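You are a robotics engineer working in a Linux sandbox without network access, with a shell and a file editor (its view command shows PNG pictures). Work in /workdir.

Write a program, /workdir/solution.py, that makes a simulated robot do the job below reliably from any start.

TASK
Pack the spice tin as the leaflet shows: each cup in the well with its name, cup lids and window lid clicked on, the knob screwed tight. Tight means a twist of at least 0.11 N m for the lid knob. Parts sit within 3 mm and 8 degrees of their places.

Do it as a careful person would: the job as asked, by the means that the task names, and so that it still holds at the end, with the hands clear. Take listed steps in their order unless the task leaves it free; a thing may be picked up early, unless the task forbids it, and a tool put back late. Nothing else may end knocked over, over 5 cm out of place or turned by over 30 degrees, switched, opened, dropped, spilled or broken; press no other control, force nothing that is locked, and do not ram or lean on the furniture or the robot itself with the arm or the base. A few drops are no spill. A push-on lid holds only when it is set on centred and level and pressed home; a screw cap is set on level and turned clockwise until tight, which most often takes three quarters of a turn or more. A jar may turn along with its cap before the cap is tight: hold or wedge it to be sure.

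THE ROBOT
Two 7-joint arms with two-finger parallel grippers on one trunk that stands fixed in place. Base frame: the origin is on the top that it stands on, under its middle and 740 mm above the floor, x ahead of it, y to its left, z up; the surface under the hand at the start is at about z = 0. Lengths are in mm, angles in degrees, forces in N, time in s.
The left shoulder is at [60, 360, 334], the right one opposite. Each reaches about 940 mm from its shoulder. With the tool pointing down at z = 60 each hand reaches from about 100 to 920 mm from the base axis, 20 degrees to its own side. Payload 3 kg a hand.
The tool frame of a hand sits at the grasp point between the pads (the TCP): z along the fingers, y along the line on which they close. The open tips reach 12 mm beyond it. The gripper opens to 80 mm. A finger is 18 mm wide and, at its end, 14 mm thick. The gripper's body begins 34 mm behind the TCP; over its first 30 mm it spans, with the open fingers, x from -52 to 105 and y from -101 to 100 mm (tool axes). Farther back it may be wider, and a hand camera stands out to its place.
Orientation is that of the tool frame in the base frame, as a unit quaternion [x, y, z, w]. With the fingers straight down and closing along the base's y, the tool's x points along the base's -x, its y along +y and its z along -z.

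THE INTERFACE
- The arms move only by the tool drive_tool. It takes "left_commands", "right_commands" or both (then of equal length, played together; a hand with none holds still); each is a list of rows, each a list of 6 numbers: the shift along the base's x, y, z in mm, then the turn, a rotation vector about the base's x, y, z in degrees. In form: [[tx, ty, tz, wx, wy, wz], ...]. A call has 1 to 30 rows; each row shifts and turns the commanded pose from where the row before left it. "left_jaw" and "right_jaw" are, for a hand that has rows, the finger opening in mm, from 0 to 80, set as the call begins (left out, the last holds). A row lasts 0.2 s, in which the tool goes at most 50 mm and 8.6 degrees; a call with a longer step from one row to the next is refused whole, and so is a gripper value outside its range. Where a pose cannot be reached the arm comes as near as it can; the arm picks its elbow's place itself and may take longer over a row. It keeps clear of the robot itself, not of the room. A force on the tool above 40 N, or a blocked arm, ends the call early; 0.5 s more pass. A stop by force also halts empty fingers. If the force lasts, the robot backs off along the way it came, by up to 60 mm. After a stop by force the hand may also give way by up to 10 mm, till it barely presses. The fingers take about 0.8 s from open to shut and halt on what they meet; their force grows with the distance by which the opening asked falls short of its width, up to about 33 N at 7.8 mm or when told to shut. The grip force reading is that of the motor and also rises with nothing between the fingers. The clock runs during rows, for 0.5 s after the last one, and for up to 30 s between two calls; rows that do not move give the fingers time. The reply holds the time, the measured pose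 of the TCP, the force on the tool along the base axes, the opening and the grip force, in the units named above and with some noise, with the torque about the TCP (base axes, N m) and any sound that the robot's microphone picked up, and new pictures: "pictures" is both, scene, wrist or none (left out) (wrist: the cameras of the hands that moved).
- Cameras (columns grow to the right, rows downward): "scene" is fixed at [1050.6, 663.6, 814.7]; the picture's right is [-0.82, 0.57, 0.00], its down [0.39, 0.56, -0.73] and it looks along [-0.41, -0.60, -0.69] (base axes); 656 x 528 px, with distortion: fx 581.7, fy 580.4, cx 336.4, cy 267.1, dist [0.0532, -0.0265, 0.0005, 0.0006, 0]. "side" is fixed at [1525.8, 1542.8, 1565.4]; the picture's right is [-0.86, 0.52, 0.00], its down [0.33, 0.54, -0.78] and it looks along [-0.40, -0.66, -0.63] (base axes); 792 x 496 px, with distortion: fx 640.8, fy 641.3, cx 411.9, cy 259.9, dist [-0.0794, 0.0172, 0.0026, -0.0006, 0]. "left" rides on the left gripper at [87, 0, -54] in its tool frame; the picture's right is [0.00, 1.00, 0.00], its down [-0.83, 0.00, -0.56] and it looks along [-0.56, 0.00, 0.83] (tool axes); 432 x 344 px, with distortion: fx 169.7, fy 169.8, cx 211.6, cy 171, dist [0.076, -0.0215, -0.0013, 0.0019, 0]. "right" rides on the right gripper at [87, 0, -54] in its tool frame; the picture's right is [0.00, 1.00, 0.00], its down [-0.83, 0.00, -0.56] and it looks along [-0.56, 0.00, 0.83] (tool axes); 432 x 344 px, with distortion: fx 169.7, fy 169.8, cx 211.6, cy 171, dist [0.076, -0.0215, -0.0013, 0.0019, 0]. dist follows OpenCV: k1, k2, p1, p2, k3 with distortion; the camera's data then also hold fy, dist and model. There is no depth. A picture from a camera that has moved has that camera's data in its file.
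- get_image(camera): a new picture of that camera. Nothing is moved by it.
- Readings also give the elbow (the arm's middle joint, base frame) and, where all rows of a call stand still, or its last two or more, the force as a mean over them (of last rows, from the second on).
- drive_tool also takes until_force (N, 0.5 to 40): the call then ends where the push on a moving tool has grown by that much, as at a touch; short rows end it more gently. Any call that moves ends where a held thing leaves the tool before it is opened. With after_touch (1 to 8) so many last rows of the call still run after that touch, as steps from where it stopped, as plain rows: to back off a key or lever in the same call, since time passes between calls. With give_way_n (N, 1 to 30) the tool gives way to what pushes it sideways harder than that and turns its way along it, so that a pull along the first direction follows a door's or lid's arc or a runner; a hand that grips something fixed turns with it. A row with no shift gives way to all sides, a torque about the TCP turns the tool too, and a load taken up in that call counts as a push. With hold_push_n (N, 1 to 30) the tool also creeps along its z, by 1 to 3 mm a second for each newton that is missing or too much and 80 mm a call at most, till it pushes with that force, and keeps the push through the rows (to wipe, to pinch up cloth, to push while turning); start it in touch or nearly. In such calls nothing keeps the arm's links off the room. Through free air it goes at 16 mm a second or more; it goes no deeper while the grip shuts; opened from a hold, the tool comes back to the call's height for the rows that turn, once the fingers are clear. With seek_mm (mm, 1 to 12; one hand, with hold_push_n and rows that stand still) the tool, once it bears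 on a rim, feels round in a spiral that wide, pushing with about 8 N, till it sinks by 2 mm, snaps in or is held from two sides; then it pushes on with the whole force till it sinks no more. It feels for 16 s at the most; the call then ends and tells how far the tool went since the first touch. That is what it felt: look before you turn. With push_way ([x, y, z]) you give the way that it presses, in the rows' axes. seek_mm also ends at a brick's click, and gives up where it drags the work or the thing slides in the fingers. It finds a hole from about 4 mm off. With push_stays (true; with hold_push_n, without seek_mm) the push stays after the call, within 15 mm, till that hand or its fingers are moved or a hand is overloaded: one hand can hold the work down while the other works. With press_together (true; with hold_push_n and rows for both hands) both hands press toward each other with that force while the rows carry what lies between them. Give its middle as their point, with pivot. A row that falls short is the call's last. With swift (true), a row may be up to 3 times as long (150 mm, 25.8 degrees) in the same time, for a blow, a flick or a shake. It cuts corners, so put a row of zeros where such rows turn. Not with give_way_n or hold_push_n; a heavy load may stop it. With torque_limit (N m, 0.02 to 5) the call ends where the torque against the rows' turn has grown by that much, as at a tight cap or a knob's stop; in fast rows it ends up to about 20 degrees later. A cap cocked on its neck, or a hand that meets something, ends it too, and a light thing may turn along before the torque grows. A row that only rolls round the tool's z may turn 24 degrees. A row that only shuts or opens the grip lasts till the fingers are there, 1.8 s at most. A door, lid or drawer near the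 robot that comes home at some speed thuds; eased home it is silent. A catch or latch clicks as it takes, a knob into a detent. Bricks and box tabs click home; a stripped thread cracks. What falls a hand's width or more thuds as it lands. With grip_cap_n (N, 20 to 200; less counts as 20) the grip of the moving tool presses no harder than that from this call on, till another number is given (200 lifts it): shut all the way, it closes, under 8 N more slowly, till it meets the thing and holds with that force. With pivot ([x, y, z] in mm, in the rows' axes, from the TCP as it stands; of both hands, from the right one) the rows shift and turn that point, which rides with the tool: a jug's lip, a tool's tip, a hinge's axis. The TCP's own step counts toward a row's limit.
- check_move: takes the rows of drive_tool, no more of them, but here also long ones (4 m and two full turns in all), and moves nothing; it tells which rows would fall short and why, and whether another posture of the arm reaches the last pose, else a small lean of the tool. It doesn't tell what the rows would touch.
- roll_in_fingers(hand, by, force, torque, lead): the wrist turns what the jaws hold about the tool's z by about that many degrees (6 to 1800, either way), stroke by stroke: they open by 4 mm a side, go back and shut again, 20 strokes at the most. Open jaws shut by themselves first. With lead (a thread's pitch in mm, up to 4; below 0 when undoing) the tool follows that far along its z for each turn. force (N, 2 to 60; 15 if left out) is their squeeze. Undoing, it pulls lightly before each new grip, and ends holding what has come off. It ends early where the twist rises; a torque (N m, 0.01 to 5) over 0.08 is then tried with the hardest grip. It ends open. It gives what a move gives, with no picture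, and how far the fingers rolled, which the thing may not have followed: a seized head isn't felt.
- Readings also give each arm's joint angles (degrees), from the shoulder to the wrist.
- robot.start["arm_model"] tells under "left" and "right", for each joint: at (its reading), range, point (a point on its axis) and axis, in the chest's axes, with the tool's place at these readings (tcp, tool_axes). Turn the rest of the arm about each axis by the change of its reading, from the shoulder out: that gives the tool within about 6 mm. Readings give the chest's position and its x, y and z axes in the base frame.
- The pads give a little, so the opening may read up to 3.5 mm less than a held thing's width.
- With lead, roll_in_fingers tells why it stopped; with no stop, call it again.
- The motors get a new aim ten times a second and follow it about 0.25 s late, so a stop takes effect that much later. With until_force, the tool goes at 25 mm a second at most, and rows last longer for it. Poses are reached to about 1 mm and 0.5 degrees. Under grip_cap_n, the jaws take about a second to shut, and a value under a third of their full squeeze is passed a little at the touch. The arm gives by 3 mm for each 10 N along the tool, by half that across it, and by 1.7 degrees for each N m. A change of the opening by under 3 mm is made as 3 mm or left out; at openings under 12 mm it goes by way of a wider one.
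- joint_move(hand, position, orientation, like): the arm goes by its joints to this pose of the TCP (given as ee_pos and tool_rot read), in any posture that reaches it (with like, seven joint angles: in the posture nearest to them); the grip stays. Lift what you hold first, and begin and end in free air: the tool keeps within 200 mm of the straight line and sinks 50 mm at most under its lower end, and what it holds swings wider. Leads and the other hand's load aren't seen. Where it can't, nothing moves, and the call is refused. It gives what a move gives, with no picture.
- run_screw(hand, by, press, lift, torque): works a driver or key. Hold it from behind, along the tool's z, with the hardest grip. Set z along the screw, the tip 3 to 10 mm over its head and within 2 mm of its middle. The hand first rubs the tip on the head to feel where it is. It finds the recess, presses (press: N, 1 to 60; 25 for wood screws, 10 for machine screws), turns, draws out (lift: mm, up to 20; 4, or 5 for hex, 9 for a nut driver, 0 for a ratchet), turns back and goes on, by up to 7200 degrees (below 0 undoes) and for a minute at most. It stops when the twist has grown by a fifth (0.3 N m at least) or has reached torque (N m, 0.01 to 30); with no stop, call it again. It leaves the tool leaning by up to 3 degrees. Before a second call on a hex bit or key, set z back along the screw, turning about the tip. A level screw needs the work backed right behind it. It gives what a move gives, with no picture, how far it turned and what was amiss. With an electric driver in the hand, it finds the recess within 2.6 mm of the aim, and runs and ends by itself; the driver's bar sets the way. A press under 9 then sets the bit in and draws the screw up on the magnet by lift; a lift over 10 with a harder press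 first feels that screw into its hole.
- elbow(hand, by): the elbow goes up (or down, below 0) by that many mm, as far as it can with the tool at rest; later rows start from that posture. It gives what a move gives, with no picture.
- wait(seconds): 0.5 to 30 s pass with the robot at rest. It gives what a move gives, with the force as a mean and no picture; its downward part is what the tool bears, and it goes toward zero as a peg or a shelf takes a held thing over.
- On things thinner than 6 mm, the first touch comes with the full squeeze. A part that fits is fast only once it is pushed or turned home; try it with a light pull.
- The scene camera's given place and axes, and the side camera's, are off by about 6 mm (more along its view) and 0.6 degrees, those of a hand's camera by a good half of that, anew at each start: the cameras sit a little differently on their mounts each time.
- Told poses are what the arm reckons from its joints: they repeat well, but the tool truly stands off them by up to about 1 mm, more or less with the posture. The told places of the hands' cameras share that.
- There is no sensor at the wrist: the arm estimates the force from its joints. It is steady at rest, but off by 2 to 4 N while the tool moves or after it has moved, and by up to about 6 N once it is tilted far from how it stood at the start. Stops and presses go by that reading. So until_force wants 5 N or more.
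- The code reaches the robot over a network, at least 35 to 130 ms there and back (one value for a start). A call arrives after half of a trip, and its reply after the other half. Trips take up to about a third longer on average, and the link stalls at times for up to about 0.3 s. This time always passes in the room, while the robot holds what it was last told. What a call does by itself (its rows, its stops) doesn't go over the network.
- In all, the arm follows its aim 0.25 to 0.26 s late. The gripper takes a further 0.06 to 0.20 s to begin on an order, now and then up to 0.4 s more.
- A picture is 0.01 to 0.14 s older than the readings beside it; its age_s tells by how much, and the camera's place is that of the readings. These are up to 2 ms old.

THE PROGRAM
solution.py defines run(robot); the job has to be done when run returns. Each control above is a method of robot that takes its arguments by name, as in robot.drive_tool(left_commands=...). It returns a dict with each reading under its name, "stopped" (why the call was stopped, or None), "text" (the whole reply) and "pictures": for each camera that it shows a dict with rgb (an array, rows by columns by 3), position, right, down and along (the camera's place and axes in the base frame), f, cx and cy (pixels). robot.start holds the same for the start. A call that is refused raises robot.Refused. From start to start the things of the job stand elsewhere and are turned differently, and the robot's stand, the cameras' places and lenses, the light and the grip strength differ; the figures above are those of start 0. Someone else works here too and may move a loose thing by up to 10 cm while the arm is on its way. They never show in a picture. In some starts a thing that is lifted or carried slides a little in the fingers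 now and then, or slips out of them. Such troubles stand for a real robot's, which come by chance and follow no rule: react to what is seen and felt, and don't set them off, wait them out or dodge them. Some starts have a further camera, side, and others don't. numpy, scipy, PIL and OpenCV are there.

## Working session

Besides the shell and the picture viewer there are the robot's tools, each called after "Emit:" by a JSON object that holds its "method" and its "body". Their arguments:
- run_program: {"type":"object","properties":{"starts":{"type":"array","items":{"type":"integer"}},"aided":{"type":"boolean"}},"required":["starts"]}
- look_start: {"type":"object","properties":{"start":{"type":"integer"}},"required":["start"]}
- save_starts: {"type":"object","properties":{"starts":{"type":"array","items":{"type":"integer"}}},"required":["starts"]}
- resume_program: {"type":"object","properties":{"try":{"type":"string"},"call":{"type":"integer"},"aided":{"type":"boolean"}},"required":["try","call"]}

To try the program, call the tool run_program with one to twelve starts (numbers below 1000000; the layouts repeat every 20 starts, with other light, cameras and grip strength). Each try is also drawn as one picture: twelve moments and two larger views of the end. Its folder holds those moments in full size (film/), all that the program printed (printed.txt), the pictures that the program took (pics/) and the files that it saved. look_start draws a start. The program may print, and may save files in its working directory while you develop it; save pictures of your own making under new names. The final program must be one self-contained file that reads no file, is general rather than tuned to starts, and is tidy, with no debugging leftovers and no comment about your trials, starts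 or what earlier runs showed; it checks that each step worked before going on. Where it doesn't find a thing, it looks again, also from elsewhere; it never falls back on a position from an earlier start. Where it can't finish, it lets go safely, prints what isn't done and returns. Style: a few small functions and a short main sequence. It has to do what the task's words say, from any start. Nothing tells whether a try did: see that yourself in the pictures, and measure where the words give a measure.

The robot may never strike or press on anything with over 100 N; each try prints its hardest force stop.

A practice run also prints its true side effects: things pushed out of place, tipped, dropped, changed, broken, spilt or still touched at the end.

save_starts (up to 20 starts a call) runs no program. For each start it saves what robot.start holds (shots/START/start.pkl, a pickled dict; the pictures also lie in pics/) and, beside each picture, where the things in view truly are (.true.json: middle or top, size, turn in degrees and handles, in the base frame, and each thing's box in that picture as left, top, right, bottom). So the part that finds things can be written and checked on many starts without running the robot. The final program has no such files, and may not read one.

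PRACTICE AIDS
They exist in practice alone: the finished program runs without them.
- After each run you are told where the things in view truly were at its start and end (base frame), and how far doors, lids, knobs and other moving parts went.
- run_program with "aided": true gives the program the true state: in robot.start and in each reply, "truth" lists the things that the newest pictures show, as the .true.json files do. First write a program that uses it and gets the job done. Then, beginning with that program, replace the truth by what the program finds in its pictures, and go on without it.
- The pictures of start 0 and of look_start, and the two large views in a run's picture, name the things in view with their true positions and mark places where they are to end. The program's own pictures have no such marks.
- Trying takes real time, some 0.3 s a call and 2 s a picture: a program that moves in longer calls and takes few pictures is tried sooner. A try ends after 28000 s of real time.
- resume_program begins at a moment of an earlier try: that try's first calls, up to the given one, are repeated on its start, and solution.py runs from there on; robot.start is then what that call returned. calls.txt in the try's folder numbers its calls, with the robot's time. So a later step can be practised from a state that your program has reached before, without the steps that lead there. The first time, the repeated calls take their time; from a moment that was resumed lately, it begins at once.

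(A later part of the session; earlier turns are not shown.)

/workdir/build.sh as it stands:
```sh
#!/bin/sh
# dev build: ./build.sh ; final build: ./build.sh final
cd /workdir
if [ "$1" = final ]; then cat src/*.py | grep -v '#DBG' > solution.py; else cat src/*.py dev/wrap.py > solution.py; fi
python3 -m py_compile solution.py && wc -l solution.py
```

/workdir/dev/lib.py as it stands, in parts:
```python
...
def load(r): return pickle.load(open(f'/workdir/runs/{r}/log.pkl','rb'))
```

Emit:
{"method": "run_program", "body": {"starts": [80,81,82,83,84,85,86,87,88,89], "aided": false}}

```text
start 80: the program ran to its end; ended at 1100 s after 614 calls; force stops 0; side effects: none; picture: runs/051_start80/film.png
truly, at the start (base frame, mm): spice tin middle [520.0, -90.0, 41.0], turned 90.0 degrees; turmeric cup middle [734.0, -350.0, 18.0], turned -11.0 degrees; chilli cup middle [659.0, -517.0, 18.0], turned -80.0 degrees; mint cup middle [723.0, -271.0, 18.0], turned 160.0 degrees; cumin cup middle [687.0, -93.0, 18.0], turned -142.0 degrees; salt cup middle [695.0, -171.0, 18.0], turned 90.0 degrees; mustard cup middle [726.0, -429.0, 18.0], turned 89.0 degrees; rock salt cup middle [463.0, -597.0, 18.0], turned -69.0 degrees; inner lid middle [499.0, -338.0, 10.0], turned 90.0 degrees; spice scoop middle [644.0, -217.0, 7.0], turned 90.0 degrees; spice scoop middle [647.0, 48.0, 7.0], turned 91.0 degrees; cup lid middle [708.0, -3.0, 10.0], turned 90.0 degrees; cup lid middle [712.0, 71.0, 10.0], turned 93.0 degrees; cup lid middle [742.0, 171.0, 10.0], turned -64.0 degrees; cup lid middle [685.0, 285.0, 10.0], turned 27.0 degrees; cup lid middle [580.0, 462.0, 10.0], turned -179.0 degrees
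truly, at the end (base frame, mm): spice tin middle [477.0, -69.0, 41.0], turned 90.0 degrees; turmeric cup middle [478.0, -69.0, 22.0], turned -91.0 degrees; chilli cup middle [477.0, -4.0, 22.0], turned 0.0 degrees; mint cup middle [418.0, -35.0, 22.0], turned -80.0 degrees; cumin cup middle [418.0, -102.0, 22.0], turned -61.0 degrees; salt cup middle [476.0, -136.0, 22.0], turned 140.0 degrees; mustard cup middle [535.0, -102.0, 22.0], turned 38.0 degrees; rock salt cup middle [535.0, -36.0, 22.0], turned -28.0 degrees; inner lid middle [477.0, -69.0, 68.0], turned 90.0 degrees; spice scoop middle [429.0, -70.0, 69.0], turned 91.0 degrees; spice scoop middle [525.0, -70.0, 69.0], turned 90.0 degrees; cup lid middle [478.0, -69.0, 44.0], turned 11.0 degrees; cup lid middle [477.0, -4.0, 44.0], turned 42.0 degrees; cup lid middle [418.0, -35.0, 44.0], turned 125.0 degrees; cup lid middle [418.0, -102.0, 44.0], turned -102.0 degrees; cup lid middle [535.0, -36.0, 44.0], turned 151.0 degrees
The tin is packed and the knob is tight.

start 81: the program ran to its end; ended at 1134 s after 653 calls; force stops 0; side effects: none; picture: runs/051_start81/film.png
truly, at the start (base frame, mm): spice tin middle [498.0, -91.0, 41.0], turned 95.0 degrees; turmeric cup middle [724.0, -506.0, 18.0], turned -24.0 degrees; chilli cup middle [642.0, -492.0, 18.0], turned 92.0 degrees; mint cup middle [675.0, -361.0, 18.0], turned -120.0 degrees; cumin cup middle [670.0, -151.0, 18.0], turned 90.0 degrees; salt cup middle [682.0, -241.0, 18.0], turned -152.0 degrees; mustard cup middle [670.0, -588.0, 18.0], turned 178.0 degrees; rock salt cup middle [505.0, -557.0, 18.0], turned 26.0 degrees; inner lid middle [520.0, -335.0, 10.0], turned 90.0 degrees; spice scoop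 middle [754.0, -350.0, 7.0], turned 75.0 degrees; spice scoop middle [672.0, -3.0, 7.0], turned 99.0 degrees; cup lid middle [741.0, -37.0, 10.0], turned -29.0 degrees; cup lid middle [718.0, 91.0, 10.0], turned 88.0 degrees; cup lid middle [677.0, 212.0, 10.0], turned 80.0 degrees; cup lid middle [548.0, 414.0, 10.0], turned 44.0 degrees; cup lid middle [711.0, 382.0, 10.0], turned 133.0 degrees
truly, at the end (base frame, mm): spice tin middle [498.0, -92.0, 41.0], turned 95.0 degrees; turmeric cup middle [499.0, -93.0, 22.0], turned -59.0 degrees; chilli cup middle [494.0, -27.0, 22.0], turned 176.0 degrees; mint cup middle [438.0, -64.0, 22.0], turned 14.0 degrees; cumin cup middle [443.0, -130.0, 22.0], turned 174.0 degrees; salt cup middle [505.0, -158.0, 22.0], turned -90.0 degrees; mustard cup middle [558.0, -121.0, 22.0], turned 153.0 degrees; rock salt cup middle [553.0, -54.0, 22.0], turned 60.0 degrees; inner lid middle [499.0, -91.0, 68.0], turned 95.0 degrees; spice scoop middle [451.0, -96.0, 69.0], turned 95.0 degrees; spice scoop middle [546.0, -87.0, 69.0], turned 95.0 degrees; cup lid middle [499.0, -93.0, 44.0], turned -105.0 degrees; cup lid middle [553.0, -54.0, 44.0], turned 162.0 degrees; cup lid middle [494.0, -27.0, 44.0], turned 23.0 degrees; cup lid middle [443.0, -130.0, 44.0], turned -93.0 degrees; cup lid middle [558.0, -121.0, 44.0], turned 127.0 degrees
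Looking round, as the cup has gone astray.
Looking round, as the cup has gone astray.
The tin is packed and the knob is tight.

start 82: the program ran to its end; ended at 1294 s after 756 calls; force stops 0; side effects: none; picture: runs/051_start82/film.png
truly, at the start (base frame, mm): spice tin middle [504.0, -92.0, 41.0], turned 86.0 degrees; turmeric cup middle [722.0, -387.0, 18.0], turned -114.0 degrees; chilli cup middle [702.0, -559.0, 18.0], turned 45.0 degrees; mint cup middle [716.0, -278.0, 18.0], turned 88.0 degrees; cumin cup middle [667.0, -67.0, 18.0], turned 82.0 degrees; salt cup middle [711.0, -184.0, 18.0], turned -141.0 degrees; mustard cup middle [505.0, -540.0, 18.0], turned 84.0 degrees; rock salt cup middle [298.0, -459.0, 18.0], turned 65.0 degrees; inner lid middle [517.0, -336.0, 10.0], turned 91.0 degrees; spice scoop middle [644.0, -217.0, 7.0], turned 90.0 degrees; spice scoop middle [649.0, 49.0, 7.0], turned 93.0 degrees; cup lid middle [720.0, 55.0, 10.0], turned 150.0 degrees; cup lid middle [677.0, 302.0, 10.0], turned 140.0 degrees; cup lid middle [696.0, 141.0, 10.0], turned 95.0 degrees; cup lid middle [621.0, 409.0, 10.0], turned -9.0 degrees; cup lid middle [726.0, 419.0, 10.0], turned 149.0 degrees
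truly, at the end (base frame, mm): spice tin middle [503.0, -93.0, 41.0], turned 85.0 degrees; turmeric cup middle [502.0, -92.0, 22.0], turned -108.0 degrees; chilli cup middle [507.0, -29.0, 22.0], turned 131.0 degrees; mint cup middle [449.0, -56.0, 22.0], turned -158.0 degrees; cumin cup middle [442.0, -122.0, 22.0], turned -113.0 degrees; salt cup middle [498.0, -160.0, 22.0], turned -98.0 degrees; mustard cup middle [557.0, -131.0, 22.0], turned 8.0 degrees; rock salt cup middle [563.0, -64.0, 22.0], turned 61.0 degrees; inner lid middle [502.0, -93.0, 68.0], turned 85.0 degrees; spice scoop middle [549.0, -97.0, 69.0], turned 85.0 degrees; spice scoop middle [454.0, -89.0, 69.0], turned 86.0 degrees; cup lid middle [502.0, -92.0, 44.0], turned -145.0 degrees; cup lid middle [442.0, -122.0, 44.0], turned 5.0 degrees; cup lid middle [507.0, -29.0, 44.0], turned -165.0 degrees; cup lid middle [498.0, -160.0, 44.0], turned -86.0 degrees; cup lid middle [563.0, -64.0, 44.0], turned -165.0 degrees
Looking round, as the cup has gone astray.
The tin is packed and the knob is tight.

start 83: the program ran to its end; ended at 1126 s after 664 calls; force stops 0; side effects: none; picture: runs/051_start83/film.png
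truly, at the start (base frame, mm): spice tin middle [491.0, -41.0, 41.0], turned -1.0 degrees; turmeric cup middle [565.0, -445.0, 18.0], turned -22.0 degrees; chilli cup middle [663.0, -455.0, 18.0], turned 61.0 degrees; mint cup middle [672.0, -367.0, 18.0], turned -159.0 degrees; cumin cup middle [714.0, -279.0, 18.0], turned 37.0 degrees; salt cup middle [710.0, -191.0, 18.0], turned 112.0 degrees; mustard cup middle [416.0, -546.0, 18.0], turned 57.0 degrees; rock salt cup middle [549.0, -561.0, 18.0], turned -167.0 degrees; inner lid middle [520.0, -285.0, 10.0], turned 90.0 degrees; spice scoop middle [744.0, -76.0, 7.0], turned 93.0 degrees; spice scoop middle [762.0, 96.0, 7.0], turned 96.0 degrees; cup lid middle [648.0, -37.0, 10.0], turned 94.0 degrees; cup lid middle [695.0, 104.0, 10.0], turned 99.0 degrees; cup lid middle [731.0, 230.0, 10.0], turned 60.0 degrees; cup lid middle [715.0, 451.0, 10.0], turned -80.0 degrees; cup lid middle [635.0, 416.0, 10.0], turned -91.0 degrees
truly, at the end (base frame, mm): spice tin middle [491.0, -41.0, 41.0], turned -1.0 degrees; turmeric cup middle [492.0, -41.0, 22.0], turned -33.0 degrees; chilli cup middle [558.0, -41.0, 22.0], turned 28.0 degrees; mint cup middle [524.0, 15.0, 22.0], turned -120.0 degrees; cumin cup middle [459.0, 17.0, 22.0], turned 126.0 degrees; salt cup middle [424.0, -42.0, 22.0], turned -109.0 degrees; mustard cup middle [457.0, -99.0, 22.0], turned 125.0 degrees; rock salt cup middle [524.0, -99.0, 22.0], turned 132.0 degrees; inner lid middle [491.0, -40.0, 68.0], turned -1.0 degrees; spice scoop middle [491.0, -88.0, 69.0], turned -1.0 degrees; spice scoop middle [491.0, 7.0, 69.0], turned -1.0 degrees; cup lid middle [459.0, 17.0, 44.0], turned 162.0 degrees; cup lid middle [492.0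, -41.0, 44.0], turned 137.0 degrees; cup lid middle [558.0, -41.0, 44.0], turned 88.0 degrees; cup lid middle [524.0, -99.0, 44.0], turned 160.0 degrees; cup lid middle [457.0, -99.0, 44.0], turned 169.0 degrees
The tin is packed and the knob is tight.

start 84: the program ran to its end; ended at 1172 s after 701 calls; force stops 0; side effects: none; picture: runs/051_start84/film.png
truly, at the start (base frame, mm): spice tin middle [487.0, -85.0, 41.0], turned 88.0 degrees; turmeric cup middle [665.0, -601.0, 18.0], turned 41.0 degrees; chilli cup middle [446.0, -523.0, 18.0], turned 15.0 degrees; mint cup middle [713.0, -231.0, 18.0], turned -178.0 degrees; cumin cup middle [674.0, -344.0, 18.0], turned 14.0 degrees; salt cup middle [709.0, -88.0, 18.0], turned -138.0 degrees; mustard cup middle [674.0, -460.0, 18.0], turned -13.0 degrees; rock salt cup middle [552.0, -525.0, 18.0], turned 33.0 degrees; inner lid middle [520.0, -335.0, 10.0], turned 90.0 degrees; spice scoop middle [651.0, -222.0, 7.0], turned 94.0 degrees; spice scoop middle [649.0, 20.0, 7.0], turned 97.0 degrees; cup lid middle [728.0, 12.0, 10.0], turned 106.0 degrees; cup lid middle [589.0, 412.0, 10.0], turned -68.0 degrees; cup lid middle [683.0, 185.0, 10.0], turned 74.0 degrees; cup lid middle [627.0, 326.0, 10.0], turned -12.0 degrees; cup lid middle [693.0, 424.0, 10.0], turned 107.0 degrees
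truly, at the end (base frame, mm): spice tin middle [487.0, -85.0, 41.0], turned 88.0 degrees; turmeric cup middle [488.0, -85.0, 22.0], turned 67.0 degrees; chilli cup middle [490.0, -19.0, 22.0], turned 101.0 degrees; mint cup middle [431.0, -50.0, 22.0], turned -61.0 degrees; cumin cup middle [428.0, -117.0, 22.0], turned -159.0 degrees; salt cup middle [483.0, -151.0, 22.0], turned -62.0 degrees; mustard cup middle [544.0, -120.0, 22.0], turned -55.0 degrees; rock salt cup middle [547.0, -55.0, 22.0], turned 62.0 degrees; inner lid middle [487.0, -85.0, 68.0], turned 88.0 degrees; spice scoop middle [439.0, -83.0, 69.0], turned 88.0 degrees; spice scoop middle [535.0, -86.0, 69.0], turned 87.0 degrees; cup lid middle [488.0, -85.0, 44.0], turned -176.0 degrees; cup lid middle [428.0, -117.0, 44.0], turned 149.0 degrees; cup lid middle [490.0, -19.0, 44.0], turned 167.0 degrees; cup lid middle [483.0, -151.0, 44.0], turned -76.0 degrees; cup lid middle [544.0, -120.0, 44.0], turned 95.0 degrees
Looking round, as the cup has gone astray.
Looking round, as the cup has gone astray.
Looking round, as the cup has gone astray.
The tin is packed and the knob is tight.

start 85: the program ran to its end; ended at 1224 s after 689 calls; force stops 0; side effects: none; picture: runs/051_start85/film.png
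truly, at the start (base frame, mm): spice tin middle [508.0, -34.0, 41.0], turned 83.0 degrees; turmeric cup middle [703.0, -418.0, 18.0], turned -137.0 degrees; chilli cup middle [578.0, -597.0, 18.0], turned -128.0 degrees; mint cup middle [680.0, -282.0, 18.0], turned 77.0 degrees; cumin cup middle [707.0, -55.0, 18.0], turned 96.0 degrees; salt cup middle [716.0, -141.0, 18.0], turned 101.0 degrees; mustard cup middle [541.0, -442.0, 18.0], turned -169.0 degrees; rock salt cup middle [365.0, -453.0, 18.0], turned 70.0 degrees; inner lid middle [520.0, -285.0, 10.0], turned 90.0 degrees; spice scoop middle [657.0, -194.0, 7.0], turned 90.0 degrees; spice scoop middle [652.0, 62.0, 7.0], turned 99.0 degrees; cup lid middle [728.0, 35.0, 10.0], turned 36.0 degrees; cup lid middle [688.0, 173.0, 10.0], turned 97.0 degrees; cup lid middle [688.0, 261.0, 10.0], turned -125.0 degrees; cup lid middle [692.0, 498.0, 10.0], turned 104.0 degrees; cup lid middle [658.0, 399.0, 10.0], turned -40.0 degrees
truly, at the end (base frame, mm): spice tin middle [552.0, -47.0, 41.0], turned 83.0 degrees; turmeric cup middle [552.0, -45.0, 22.0], turned -124.0 degrees; chilli cup middle [561.0, 19.0, 22.0], turned 24.0 degrees; mint cup middle [499.0, -6.0, 22.0], turned -170.0 degrees; cumin cup middle [490.0, -74.0, 22.0], turned 151.0 degrees; salt cup middle [543.0, -113.0, 22.0], turned 62.0 degrees; mustard cup middle [605.0, -87.0, 22.0], turned 144.0 degrees; rock salt cup middle [613.0, -21.0, 22.0], turned 93.0 degrees; inner lid middle [552.0, -47.0, 68.0], turned 83.0 degrees; spice scoop middle [599.0, -52.0, 69.0], turned 83.0 degrees; spice scoop middle [505.0, -42.0, 69.0], turned 83.0 degrees; cup lid middle [552.0, -45.0, 44.0], turned 179.0 degrees; cup lid middle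 [499.0, -6.0, 44.0], turned -91.0 degrees; cup lid middle [561.0, 19.0, 44.0], turned -38.0 degrees; cup lid middle [613.0, -21.0, 44.0], turned 169.0 degrees; cup lid middle [543.0, -113.0, 44.0], turned -119.0 degrees
The tin is packed and the knob is tight.

start 86: the program ran to its end; ended at 1251 s after 714 calls; force stops 0; side effects: none; picture: runs/051_start86/film.png
truly, at the start (base frame, mm): spice tin middle [506.0, -84.0, 41.0], turned 86.0 degrees; turmeric cup middle [688.0, -381.0, 18.0], turned 64.0 degrees; chilli cup middle [682.0, -596.0, 18.0], turned -18.0 degrees; mint cup middle [732.0, -282.0, 18.0], turned 92.0 degrees; cumin cup middle [703.0, -99.0, 18.0], turned 166.0 degrees; salt cup middle [698.0, -175.0, 18.0], turned 90.0 degrees; mustard cup middle [726.0, -487.0, 18.0], turned -175.0 degrees; rock salt cup middle [461.0, -516.0, 18.0], turned -115.0 degrees; inner lid middle [509.0, -351.0, 10.0], turned 92.0 degrees; spice scoop middle [660.0, -261.0, 7.0], turned 75.0 degrees; spice scoop middle [651.0, 27.0, 7.0], turned 91.0 degrees; cup lid middle [714.0, -9.0, 10.0], turned 119.0 degrees; cup lid middle [725.0, 85.0, 10.0], turned -50.0 degrees; cup lid middle [675.0, 170.0, 10.0], turned 88.0 degrees; cup lid middle [709.0, 251.0, 10.0], turned 80.0 degrees; cup lid middle [573.0, 413.0, 10.0], turned -69.0 degrees
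truly, at the end (base frame, mm): spice tin middle [506.0, -85.0, 41.0], turned 86.0 degrees; turmeric cup middle [507.0, -84.0, 22.0], turned 71.0 degrees; chilli cup middle [510.0, -19.0, 22.0], turned 69.0 degrees; mint cup middle [450.0, -47.0, 22.0], turned -142.0 degrees; cumin cup middle [446.0, -114.0, 22.0], turned -131.0 degrees; salt cup middle [500.0, -150.0, 22.0], turned 154.0 degrees; mustard cup middle [561.0, -122.0, 22.0], turned 141.0 degrees; rock salt cup middle [567.0, -56.0, 22.0], turned -87.0 degrees; inner lid middle [506.0, -85.0, 68.0], turned 86.0 degrees; spice scoop middle [459.0, -81.0, 69.0], turned 86.0 degrees; spice scoop middle [554.0, -88.0, 69.0], turned 86.0 degrees; cup lid middle [507.0, -84.0, 44.0], turned 86.0 degrees; cup lid middle [510.0, -19.0, 44.0], turned 51.0 degrees; cup lid middle [450.0, -47.0, 44.0], turned -85.0 degrees; cup lid middle [446.0, -114.0, 44.0], turned -41.0 degrees; cup lid middle [567.0, -56.0, 44.0], turned -22.0 degrees
Looking round, as the cup has gone astray.
Looking round, as the cup has gone astray.
Looking round, as the inner lid has gone astray.
Looking round, as the window lid has gone astray.
The tin is packed and the knob is tight.

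start 87: the program ran to its end; ended at 1048 s after 618 calls; force stops 0; side effects: none; picture: runs/051_start87/film.png
truly, at the start (base frame, mm): spice tin middle [500.0, -81.0, 41.0], turned 93.0 degrees; turmeric cup middle [721.0, -406.0, 18.0], turned 6.0 degrees; chilli cup middle [396.0, -501.0, 18.0], turned 175.0 degrees; mint cup middle [692.0, -528.0, 18.0], turned -7.0 degrees; cumin cup middle [663.0, -53.0, 18.0], turned 58.0 degrees; salt cup middle [664.0, -154.0, 18.0], turned -101.0 degrees; mustard cup middle [538.0, -483.0, 18.0], turned 149.0 degrees; rock salt cup middle [620.0, -612.0, 18.0], turned -75.0 degrees; inner lid middle [510.0, -317.0, 10.0], turned 93.0 degrees; spice scoop middle [736.0, -52.0, 7.0], turned 106.0 degrees; spice scoop middle [652.0, 52.0, 7.0], turned 89.0 degrees; cup lid middle [737.0, 239.0, 10.0], turned 19.0 degrees; cup lid middle [709.0, 49.0, 10.0], turned 170.0 degrees; cup lid middle [712.0, 130.0, 10.0], turned 174.0 degrees; cup lid middle [427.0, 322.0, 10.0], turned 106.0 degrees; cup lid middle [523.0, 405.0, 10.0], turned -53.0 degrees
truly, at the end (base frame, mm): spice tin middle [500.0, -81.0, 41.0], turned 93.0 degrees; turmeric cup middle [501.0, -82.0, 22.0], turned -31.0 degrees; chilli cup middle [497.0, -15.0, 22.0], turned -83.0 degrees; mint cup middle [441.0, -51.0, 22.0], turned 136.0 degrees; cumin cup middle [444.0, -118.0, 22.0], turned -134.0 degrees; salt cup middle [503.0, -148.0, 22.0], turned -149.0 degrees; mustard cup middle [560.0, -112.0, 22.0], turned 113.0 degrees; rock salt cup middle [557.0, -45.0, 22.0], turned -42.0 degrees; inner lid middle [500.0, -82.0, 68.0], turned 93.0 degrees; spice scoop middle [453.0, -85.0, 69.0], turned 93.0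 degrees; spice scoop middle [549.0, -80.0, 69.0], turned 93.0 degrees; cup lid middle [441.0, -51.0, 44.0], turned -159.0 degrees; cup lid middle [501.0, -82.0, 44.0], turned -178.0 degrees; cup lid middle [497.0, -15.0, 44.0], turned 126.0 degrees; cup lid middle [444.0, -118.0, 44.0], turned -12.0 degrees; cup lid middle [560.0, -112.0, 44.0], turned -59.0 degrees
The tin is packed and the knob is tight.

start 88: the program ran to its end; ended at 1083 s after 610 calls; force stops 0; side effects: none; picture: runs/051_start88/film.png
truly, at the start (base frame, mm): spice tin middle [515.0, -191.0, 41.0], turned 90.0 degrees; turmeric cup middle [662.0, -454.0, 18.0], turned 8.0 degrees; chilli cup middle [699.0, -550.0, 18.0], turned 123.0 degrees; mint cup middle [726.0, -366.0, 18.0], turned 77.0 degrees; cumin cup middle [670.0, -217.0, 18.0], turned 81.0 degrees; salt cup middle [756.0, -209.0, 18.0], turned 134.0 degrees; mustard cup middle [603.0, -630.0, 18.0], turned -96.0 degrees; rock salt cup middle [714.0, -675.0, 18.0], turned 49.0 degrees; inner lid middle [456.0, -446.0, 10.0], turned -3.0 degrees; spice scoop middle [661.0, -343.0, 7.0], turned 105.0 degrees; spice scoop middle [649.0, -60.0, 7.0], turned 82.0 degrees; cup lid middle [731.0, -100.0, 10.0], turned 91.0 degrees; cup lid middle [714.0, -28.0, 10.0], turned 93.0 degrees; cup lid middle [733.0, 61.0, 10.0], turned -1.0 degrees; cup lid middle [715.0, 164.0, 10.0], turned -67.0 degrees; cup lid middle [712.0, 249.0, 10.0], turned -28.0 degrees
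truly, at the end (base frame, mm): spice tin middle [515.0, -191.0, 41.0], turned 90.0 degrees; turmeric cup middle [516.0, -190.0, 22.0], turned 28.0 degrees; chilli cup middle [515.0, -124.0, 22.0], turned -157.0 degrees; mint cup middle [458.0, -156.0, 22.0], turned -154.0 degrees; cumin cup middle [458.0, -225.0, 22.0], turned -91.0 degrees; salt cup middle [516.0, -258.0, 22.0], turned 14.0 degrees; mustard cup middle [572.0, -225.0, 22.0], turned -116.0 degrees; rock salt cup middle [573.0, -158.0, 22.0], turned 79.0 degrees; inner lid middle [516.0, -191.0, 68.0], turned -90.0 degrees; spice scoop middle [469.0, -191.0, 69.0], turned 89.0 degrees; spice scoop middle [563.0, -192.0, 69.0], turned 89.0 degrees; cup lid middle [516.0, -190.0, 44.0], turned 72.0 degrees; cup lid middle [515.0, -124.0, 44.0], turned 142.0 degrees; cup lid middle [572.0, -225.0, 44.0], turned 18.0 degrees; cup lid middle [458.0, -156.0, 44.0], turned 112.0 degrees; cup lid middle [516.0, -258.0, 44.0], turned -87.0 degrees
Looking round, as the cup has gone astray.
The tin is packed and the knob is tight.

start 89: the program ran to its end; ended at 1062 s after 619 calls; force stops 0; side effects: none; picture: runs/051_start89/film.png
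truly, at the start (base frame, mm): spice tin middle [507.0, -88.0, 41.0], turned 92.0 degrees; turmeric cup middle [538.0, -622.0, 18.0], turned -36.0 degrees; chilli cup middle [368.0, -538.0, 18.0], turned 64.0 degrees; mint cup middle [744.0, -250.0, 18.0], turned -156.0 degrees; cumin cup middle [717.0, -92.0, 18.0], turned -73.0 degrees; salt cup middle [731.0, -173.0, 18.0], turned 88.0 degrees; mustard cup middle [558.0, -509.0, 18.0], turned 22.0 degrees; rock salt cup middle [670.0, -586.0, 18.0], turned -145.0 degrees; inner lid middle [504.0, -331.0, 10.0], turned 98.0 degrees; spice scoop middle [663.0, -274.0, 7.0], turned 93.0 degrees; spice scoop middle [653.0, 22.0, 7.0], turned 98.0 degrees; cup lid middle [732.0, -13.0, 10.0], turned -171.0 degrees; cup lid middle [660.0, 120.0, 10.0], turned 94.0 degrees; cup lid middle [739.0, 181.0, 10.0], turned -164.0 degrees; cup lid middle [656.0, 282.0, 10.0], turned 27.0 degrees; cup lid middle [667.0, 434.0, 10.0], turned -162.0 degrees
truly, at the end (base frame, mm): spice tin middle [507.0, -89.0, 41.0], turned 92.0 degrees; turmeric cup middle [509.0, -89.0, 22.0], turned -23.0 degrees; chilli cup middle [505.0, -23.0, 22.0], turned 165.0 degrees; mint cup middle [448.0, -58.0, 22.0], turned -54.0 degrees; cumin cup middle [452.0, -125.0, 22.0], turned -1.0 degrees; salt cup middle [511.0, -154.0, 22.0], turned 139.0 degrees; mustard cup middle [567.0, -119.0, 22.0], turned -16.0 degrees; rock salt cup middle [564.0, -54.0, 22.0], turned -112.0 degrees; inner lid middle [509.0, -88.0, 68.0], turned 93.0 degrees; spice scoop middle [462.0, -91.0, 69.0], turned 93.0 degrees; spice scoop middle [557.0, -86.0, 69.0], turned 93.0 degrees; cup lid middle [509.0, -89.0, 44.0], turned 111.0 degrees; cup lid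 middle [452.0, -125.0, 44.0], turned -14.0 degrees; cup lid middle [511.0, -154.0, 44.0], turned 149.0 degrees; cup lid middle [505.0, -23.0, 44.0], turned -31.0 degrees; cup lid middle [564.0, -54.0, 44.0], turned -109.0 degrees
The tin is packed and the knob is tight.
```

```bash
cd /workdir && ls runs/051_start86 runs/051_start86/film && ls runs/051_start86/pics | wc -l && sed -n 50,75p runs/051_start86/calls.txt | cut -c1-260; for s in 80 81 82 83 84 85 86 87 88 89; do echo "== $s"; grep -n -i 'left the tool\|thud\|crack' runs/051_start$s/calls.txt | cut -c1-250; done
```

```text
runs/051_start86:
calls.txt
film
film.png
pics
printed.txt
solution.py

runs/051_start86/film:
00_0s.png
01_42s.png
02_87s.png
03_151s.png
04_210s.png
05_297s.png
06_414s.png
07_569s.png
08_740s.png
09_914s.png
10_1069s.png
11_1251s.png
272
50 99.2 s get_image
51 101.2 s drive_tool
52 103.5 s drive_tool
53 103.6 s get_image
54 104.5 s drive_tool
55 105.3 s drive_tool
56 106.2 s drive_tool
57 107.0 s drive_tool
58 108.6 s drive_tool
59 110.6 s drive_tool
60 112.0 s drive_tool
61 114.9 s drive_tool
62 116.5 s drive_tool
63 119.5 s drive_tool
64 119.7 s get_image
65 120.7 s drive_tool
66 124.5 s drive_tool
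67 125.4 s drive_tool
68 126.2 s drive_tool
69 127.0 s drive_tool
70 127.9 s drive_tool
71 129.5 s drive_tool
72 131.5 s drive_tool
73 133.2 s drive_tool
74 134.4 s drive_tool
75 134.5 s get_image
== 80
== 81
== 82
== 83
== 84
== 85
== 86
== 87
== 88
== 89
```

View /workdir/runs/051_start86/film.png

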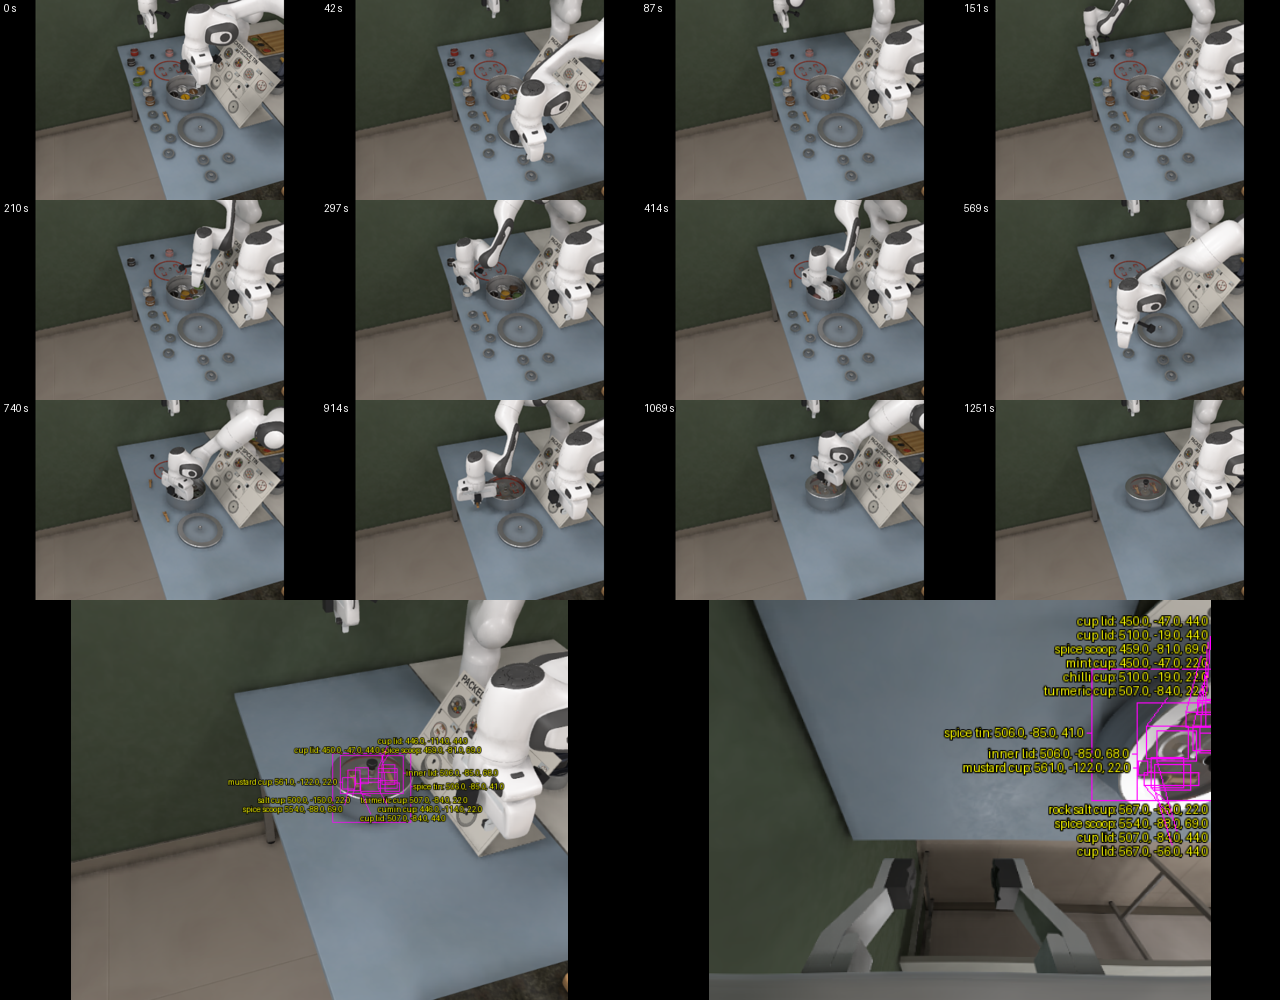

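```bash
cd /workdir && ls runs/051_start84/pics | head -8; cat runs/051_start84/pics/$(ls runs/051_start84/pics | grep json | sed -n 30p) | head -c 700; echo; cat dev/mont.py; grep -h 'SLIP\|FOUND' runs/049_*/trace.txt runs/050_*/trace.txt | cut -c1-160; python3 - <<'E'
import sys; sys.path.insert(0,'/workdir/dev')
import glob,cv2,numpy as np
for s,a,b in ((84,20,76),):
    fs=[f for f in sorted(glob.glob(f'/workdir/runs/051_start{s}/pics/*.png')) if not f.split('/')[-1].startswith('000')]
    ims=[]
    for f in fs[a:b]:
        im=cv2.resize(cv2.imread(f)[:300],(200,140),interpolation=cv2.INTER_AREA); cv2.putText(im,f.split('/')[-1][:-4],(2,12),0,0.45,(0,255,255),1); ims.append(im)
    while len(ims)%8: ims.append(0*ims[0])
    cv2.imwrite(f'/tmp/m{s}.png',np.vstack([np.hstack(ims[i:i+8]) for i in range(0,len(ims),8)]))
E
```

```text
000_left.json
000_left.png
000_right.json
000_right.png
000_scene.json
000_scene.png
000_side.json
000_side.png
{"position": [498.1, -170.6, 199.4], "right": [-0.9912, -0.1322, -0.0031], "down": [-0.1113, 0.8214, 0.5594], "along": [-0.0714, 0.5548, -0.8289], "f": 169.7, "cx": 211.6, "cy": 171.0, "fy": 169.8, "dist": [0.076, -0.0215, -0.0013, 0.0019, 0], "model": "radial", "age_s": 0.034}
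import sys,pickle,cv2,numpy as np
def mont(ims,cols,scale,out,labels=None):
    ims=[cv2.resize(i,None,fx=scale,fy=scale,interpolation=cv2.INTER_CUBIC if scale>1 else cv2.INTER_AREA) for i in ims]
    h=max(i.shape[0] for i in ims);w=max(i.shape[1] for i in ims)
    rows=(len(ims)+cols-1)//cols
    M=np.zeros((rows*h,cols*w,3),np.uint8)
    for k,i in enumerate(ims):
        i=np.ascontiguousarray(i)
        if i.ndim==2: i=np.dstack([i]*3)
        if labels: cv2.putText(i,str(labels[k]),(4,16),0,0.5,(255,255,0),1)
        M[k//cols*h:k//cols*h+i.shape[0],k%cols*w:k%cols*w+i.shape[1]]=i
    cv2.imwrite(out,M[...,::-1])
if __name__=='__main__':
    L=pickle.load(open(sys.argv[1]+'/log.pkl','rb'))
    idx=eval(sys.argv[2])
    mont([L[i]['pic']['rgb'] for i in idx],int(sys.argv[3]),float(sys.argv[4]),'v/a.png',[f"{i} {L[i]['tag']}" for i in idx])
[88 p27 159s] SLIP chilli [ 659.4 -266.9   84.8] 
[182 p46 301s] FOUND [453.5 -79.9   5.2] tilt 3 0.84
[509 p85 786s] SLIP scoop [ 679.9 -152.   133.8] 
```

View /tmp/m84.png

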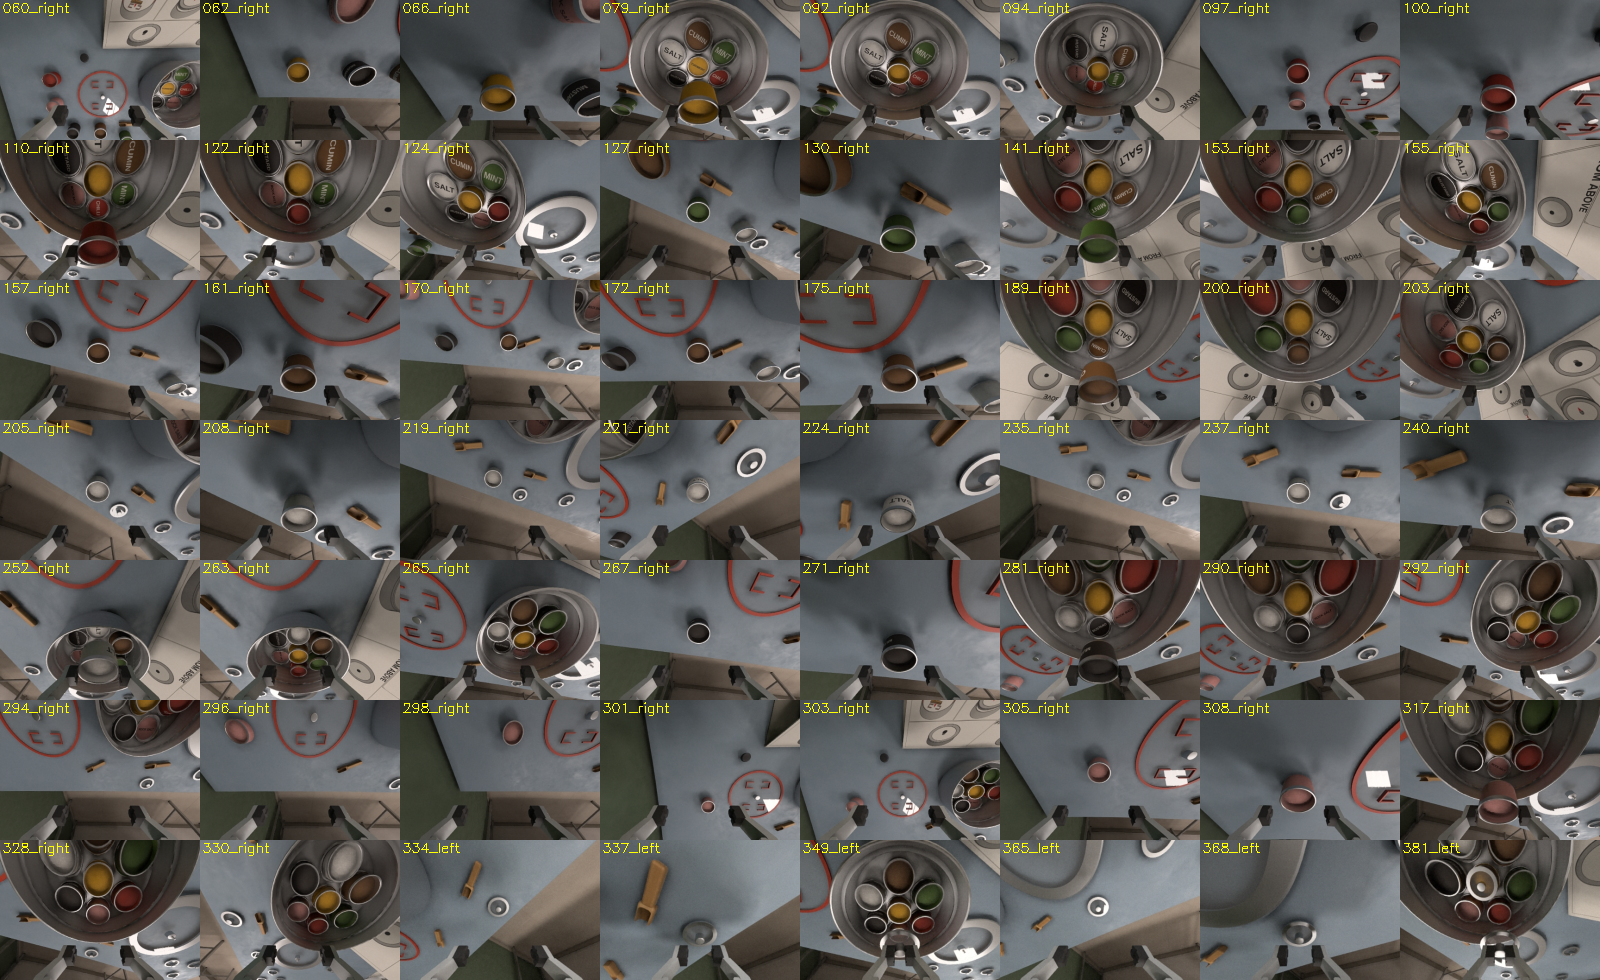

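```bash
cd /workdir && cat > dev/strip.py <<'E'
import glob,cv2,sys,numpy as np
run,a,b=sys.argv[1],int(sys.argv[2]),int(sys.argv[3])
fs=[f for f in sorted(glob.glob(f'/workdir/runs/{run}/pics/*.png'),key=lambda f:int(f.split('/')[-1].split('_')[0])) if not f.split('/')[-1].startswith('000')]
ims=[]
for f in fs[a:b]:
    im=cv2.resize(cv2.imread(f)[:300],(160,112),interpolation=cv2.INTER_AREA); cv2.putText(im,f.split('/')[-1][:5],(2,12),0,0.45,(0,255,255),1); ims.append(im)
while len(ims)%10: ims.append(0*ims[0])
cv2.imwrite(sys.argv[4],np.vstack([np.hstack(ims[i:i+10]) for i in range(0,len(ims),10)]))
E
python3 dev/strip.py 051_start86 21 140 /tmp/m86.png; python3 dev/strip.py 051_start82 21 91 /tmp/m82.png
```

```text
(no output)
```

View /tmp/m86.png

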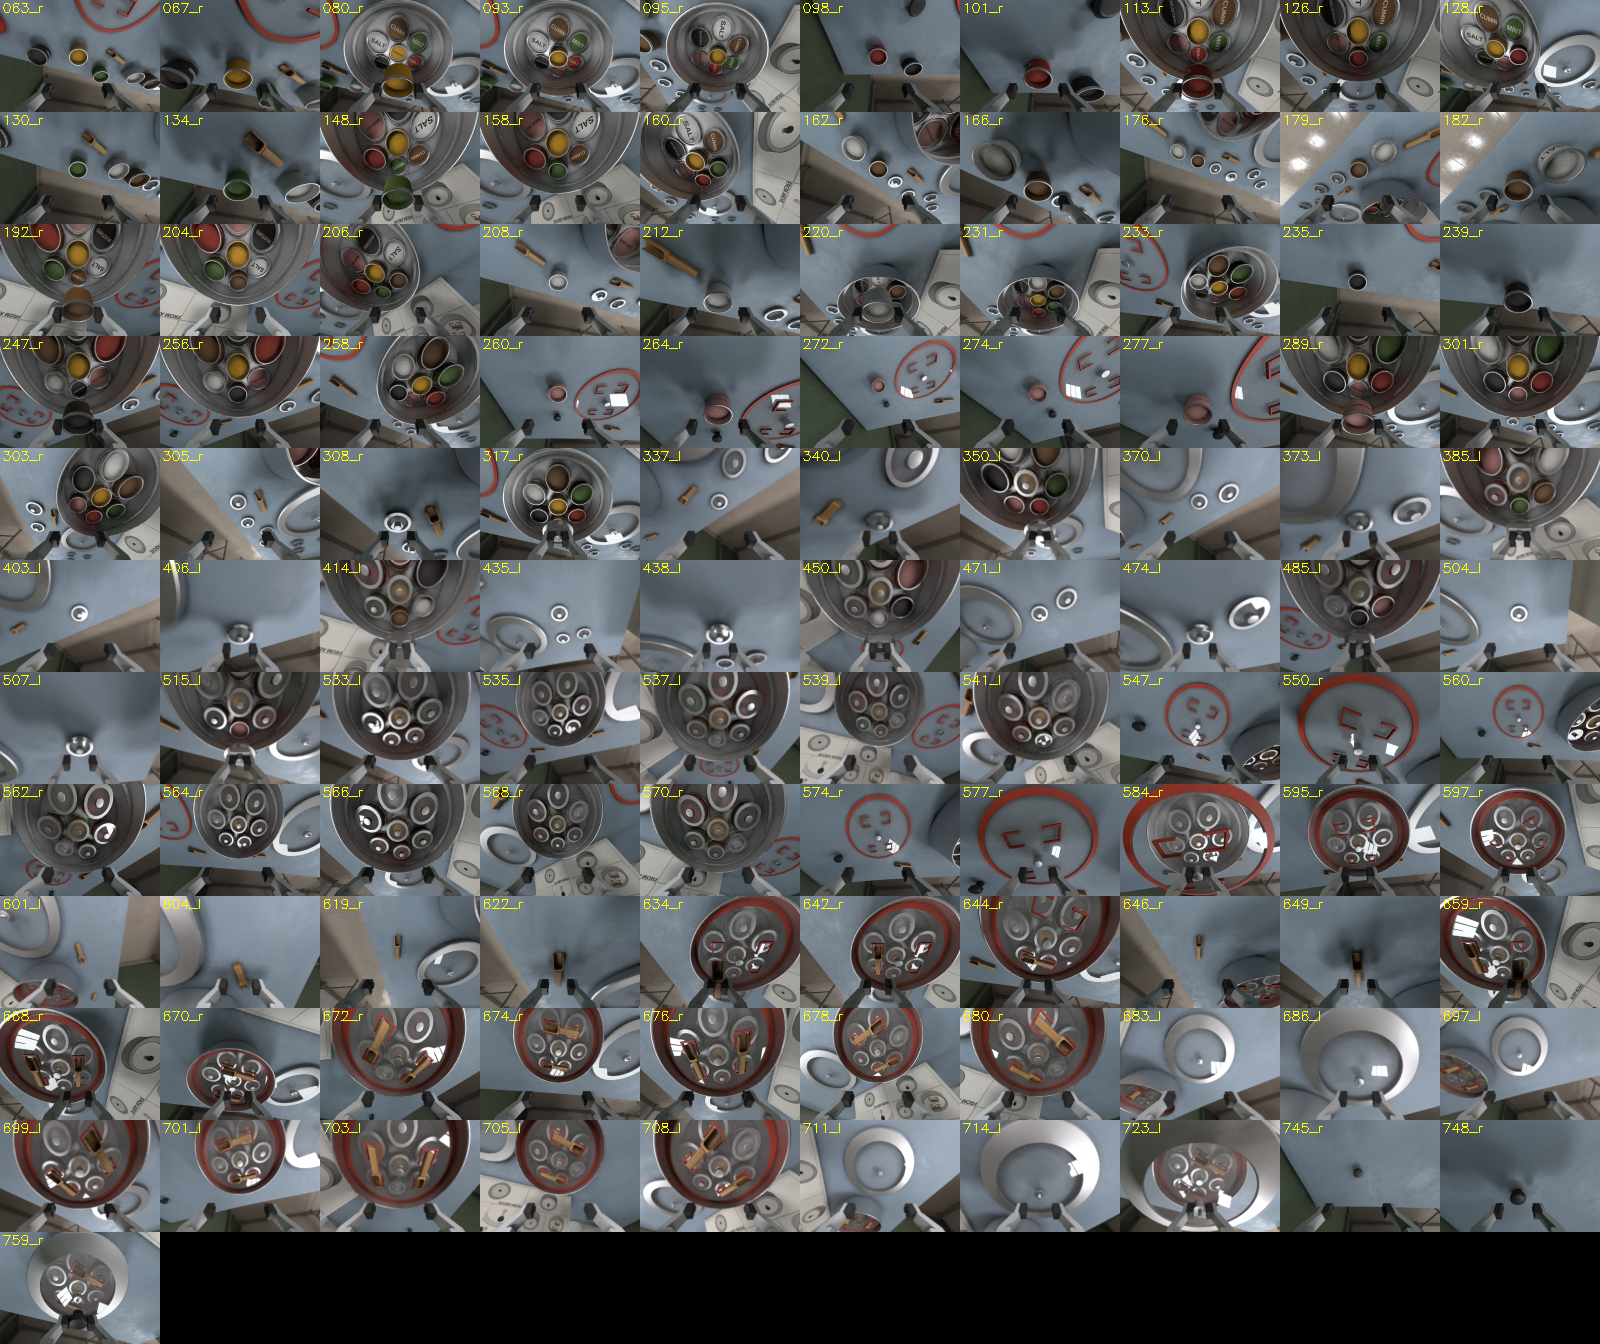

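View /tmp/m82.png

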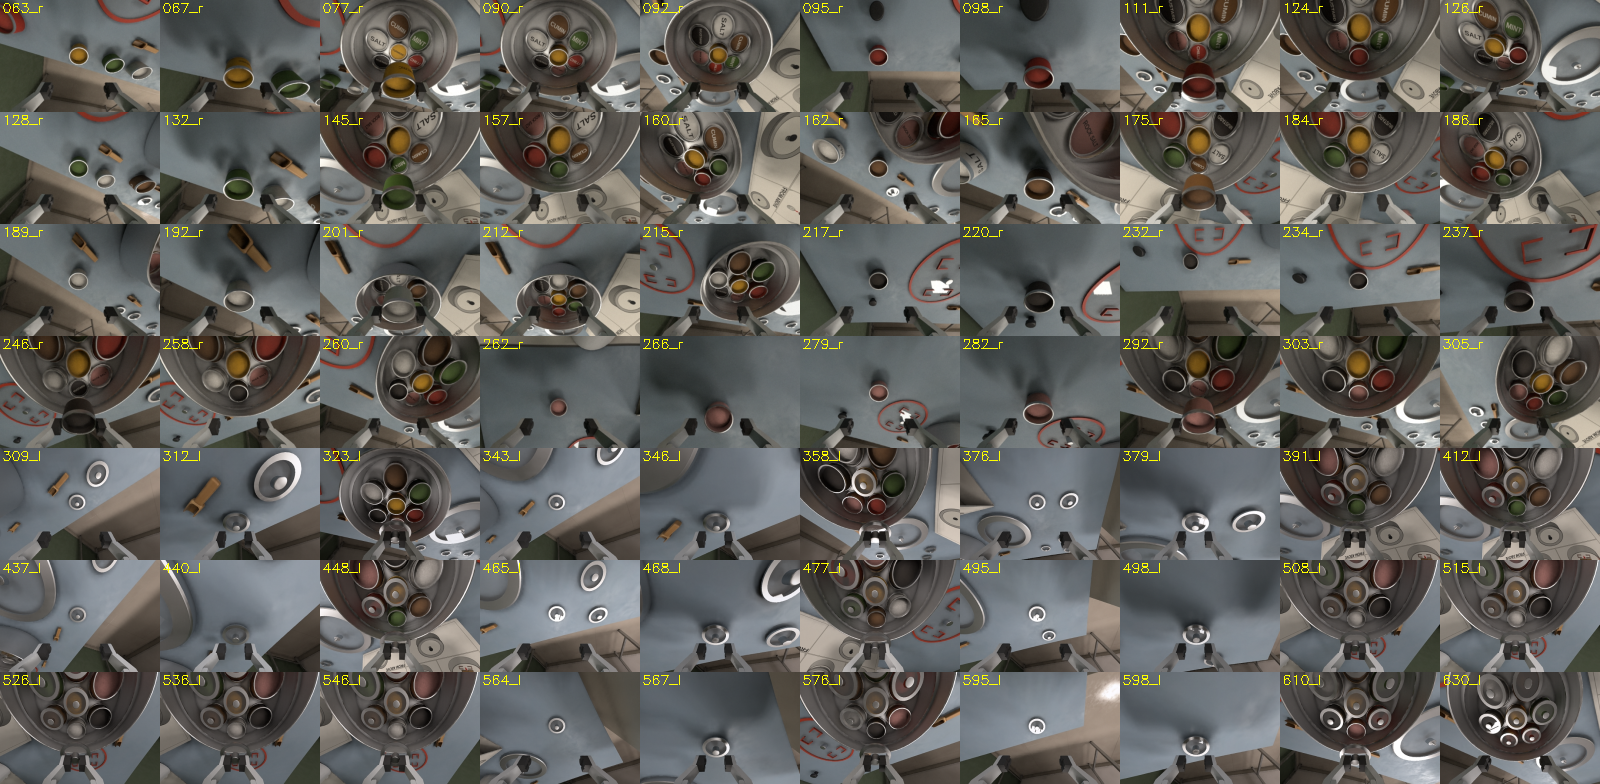

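```bash
cd /workdir && ./build.sh && for s in 80 81 82 83 84 85 86 87 88 89; do python3 - <<E
import glob,json,numpy as np
fs=sorted([f for f in glob.glob('/workdir/runs/051_start$s/pics/*.json') if '/000' not in f],key=lambda f:int(f.split('/')[-1].split('_')[0]))
P=[(f.split('/')[-1][:-5],np.array(json.load(open(f))['position'])) for f in fs]
print($s,len(P),'repeat looks',[b[0] for a,b in zip(P,P[1:]) if np.linalg.norm(a[1]-b[1])<12])
E
done
```

```text
1858 solution.py
80 108 repeat looks ['093_right', '120_right', '150_right', '182_right', '211_right', '241_right', '268_right', '538_right', '569_left', '594_right']
81 118 repeat looks ['088_right', '118_right', '146_right', '189_right', '217_right', '222_right', '255_right', '282_right', '544_right', '592_left', '621_right']
82 123 repeat looks ['090_right', '124_right', '157_right', '184_right', '212_right', '258_right', '303_right', '412_left', '515_left', '526_left', '536_left', '546_left', '666_right', '713_right', '742_left']
83 118 repeat looks ['094_right', '125_right', '154_right', '181_right', '210_right', '236_right', '267_right', '565_right', '591_right', '621_left']
84 126 repeat looks ['092_right', '122_right', '153_right', '200_right', '263_right', '290_right', '328_right', '598_right', '648_right', '675_right']
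85 128 repeat looks ['092_right', '125_right', '157_right', '221_right', '252_right', '282_right', '308_right', '482_left', '594_right', '624_right', '673_left']
86 132 repeat looks ['093_right', '126_right', '158_right', '204_right', '231_right', '256_right', '301_right', '595_right', '642_right', '668_right']
87 115 repeat looks ['089_right', '117_right', '146_right', '172_right', '200_right', '231_right', '259_right', '345_left', '533_right', '564_left', '592_right']
88 112 repeat looks ['089_right', '123_right', '155_right', '184_right', '212_right', '241_right', '268_right', '273_right', '305_right', '537_right', '566_left', '594_right']
89 110 repeat looks ['088_right', '119_right', '152_right', '183_right', '215_right', '245_right', '273_right', '532_right', '577_right', '604_right']
```

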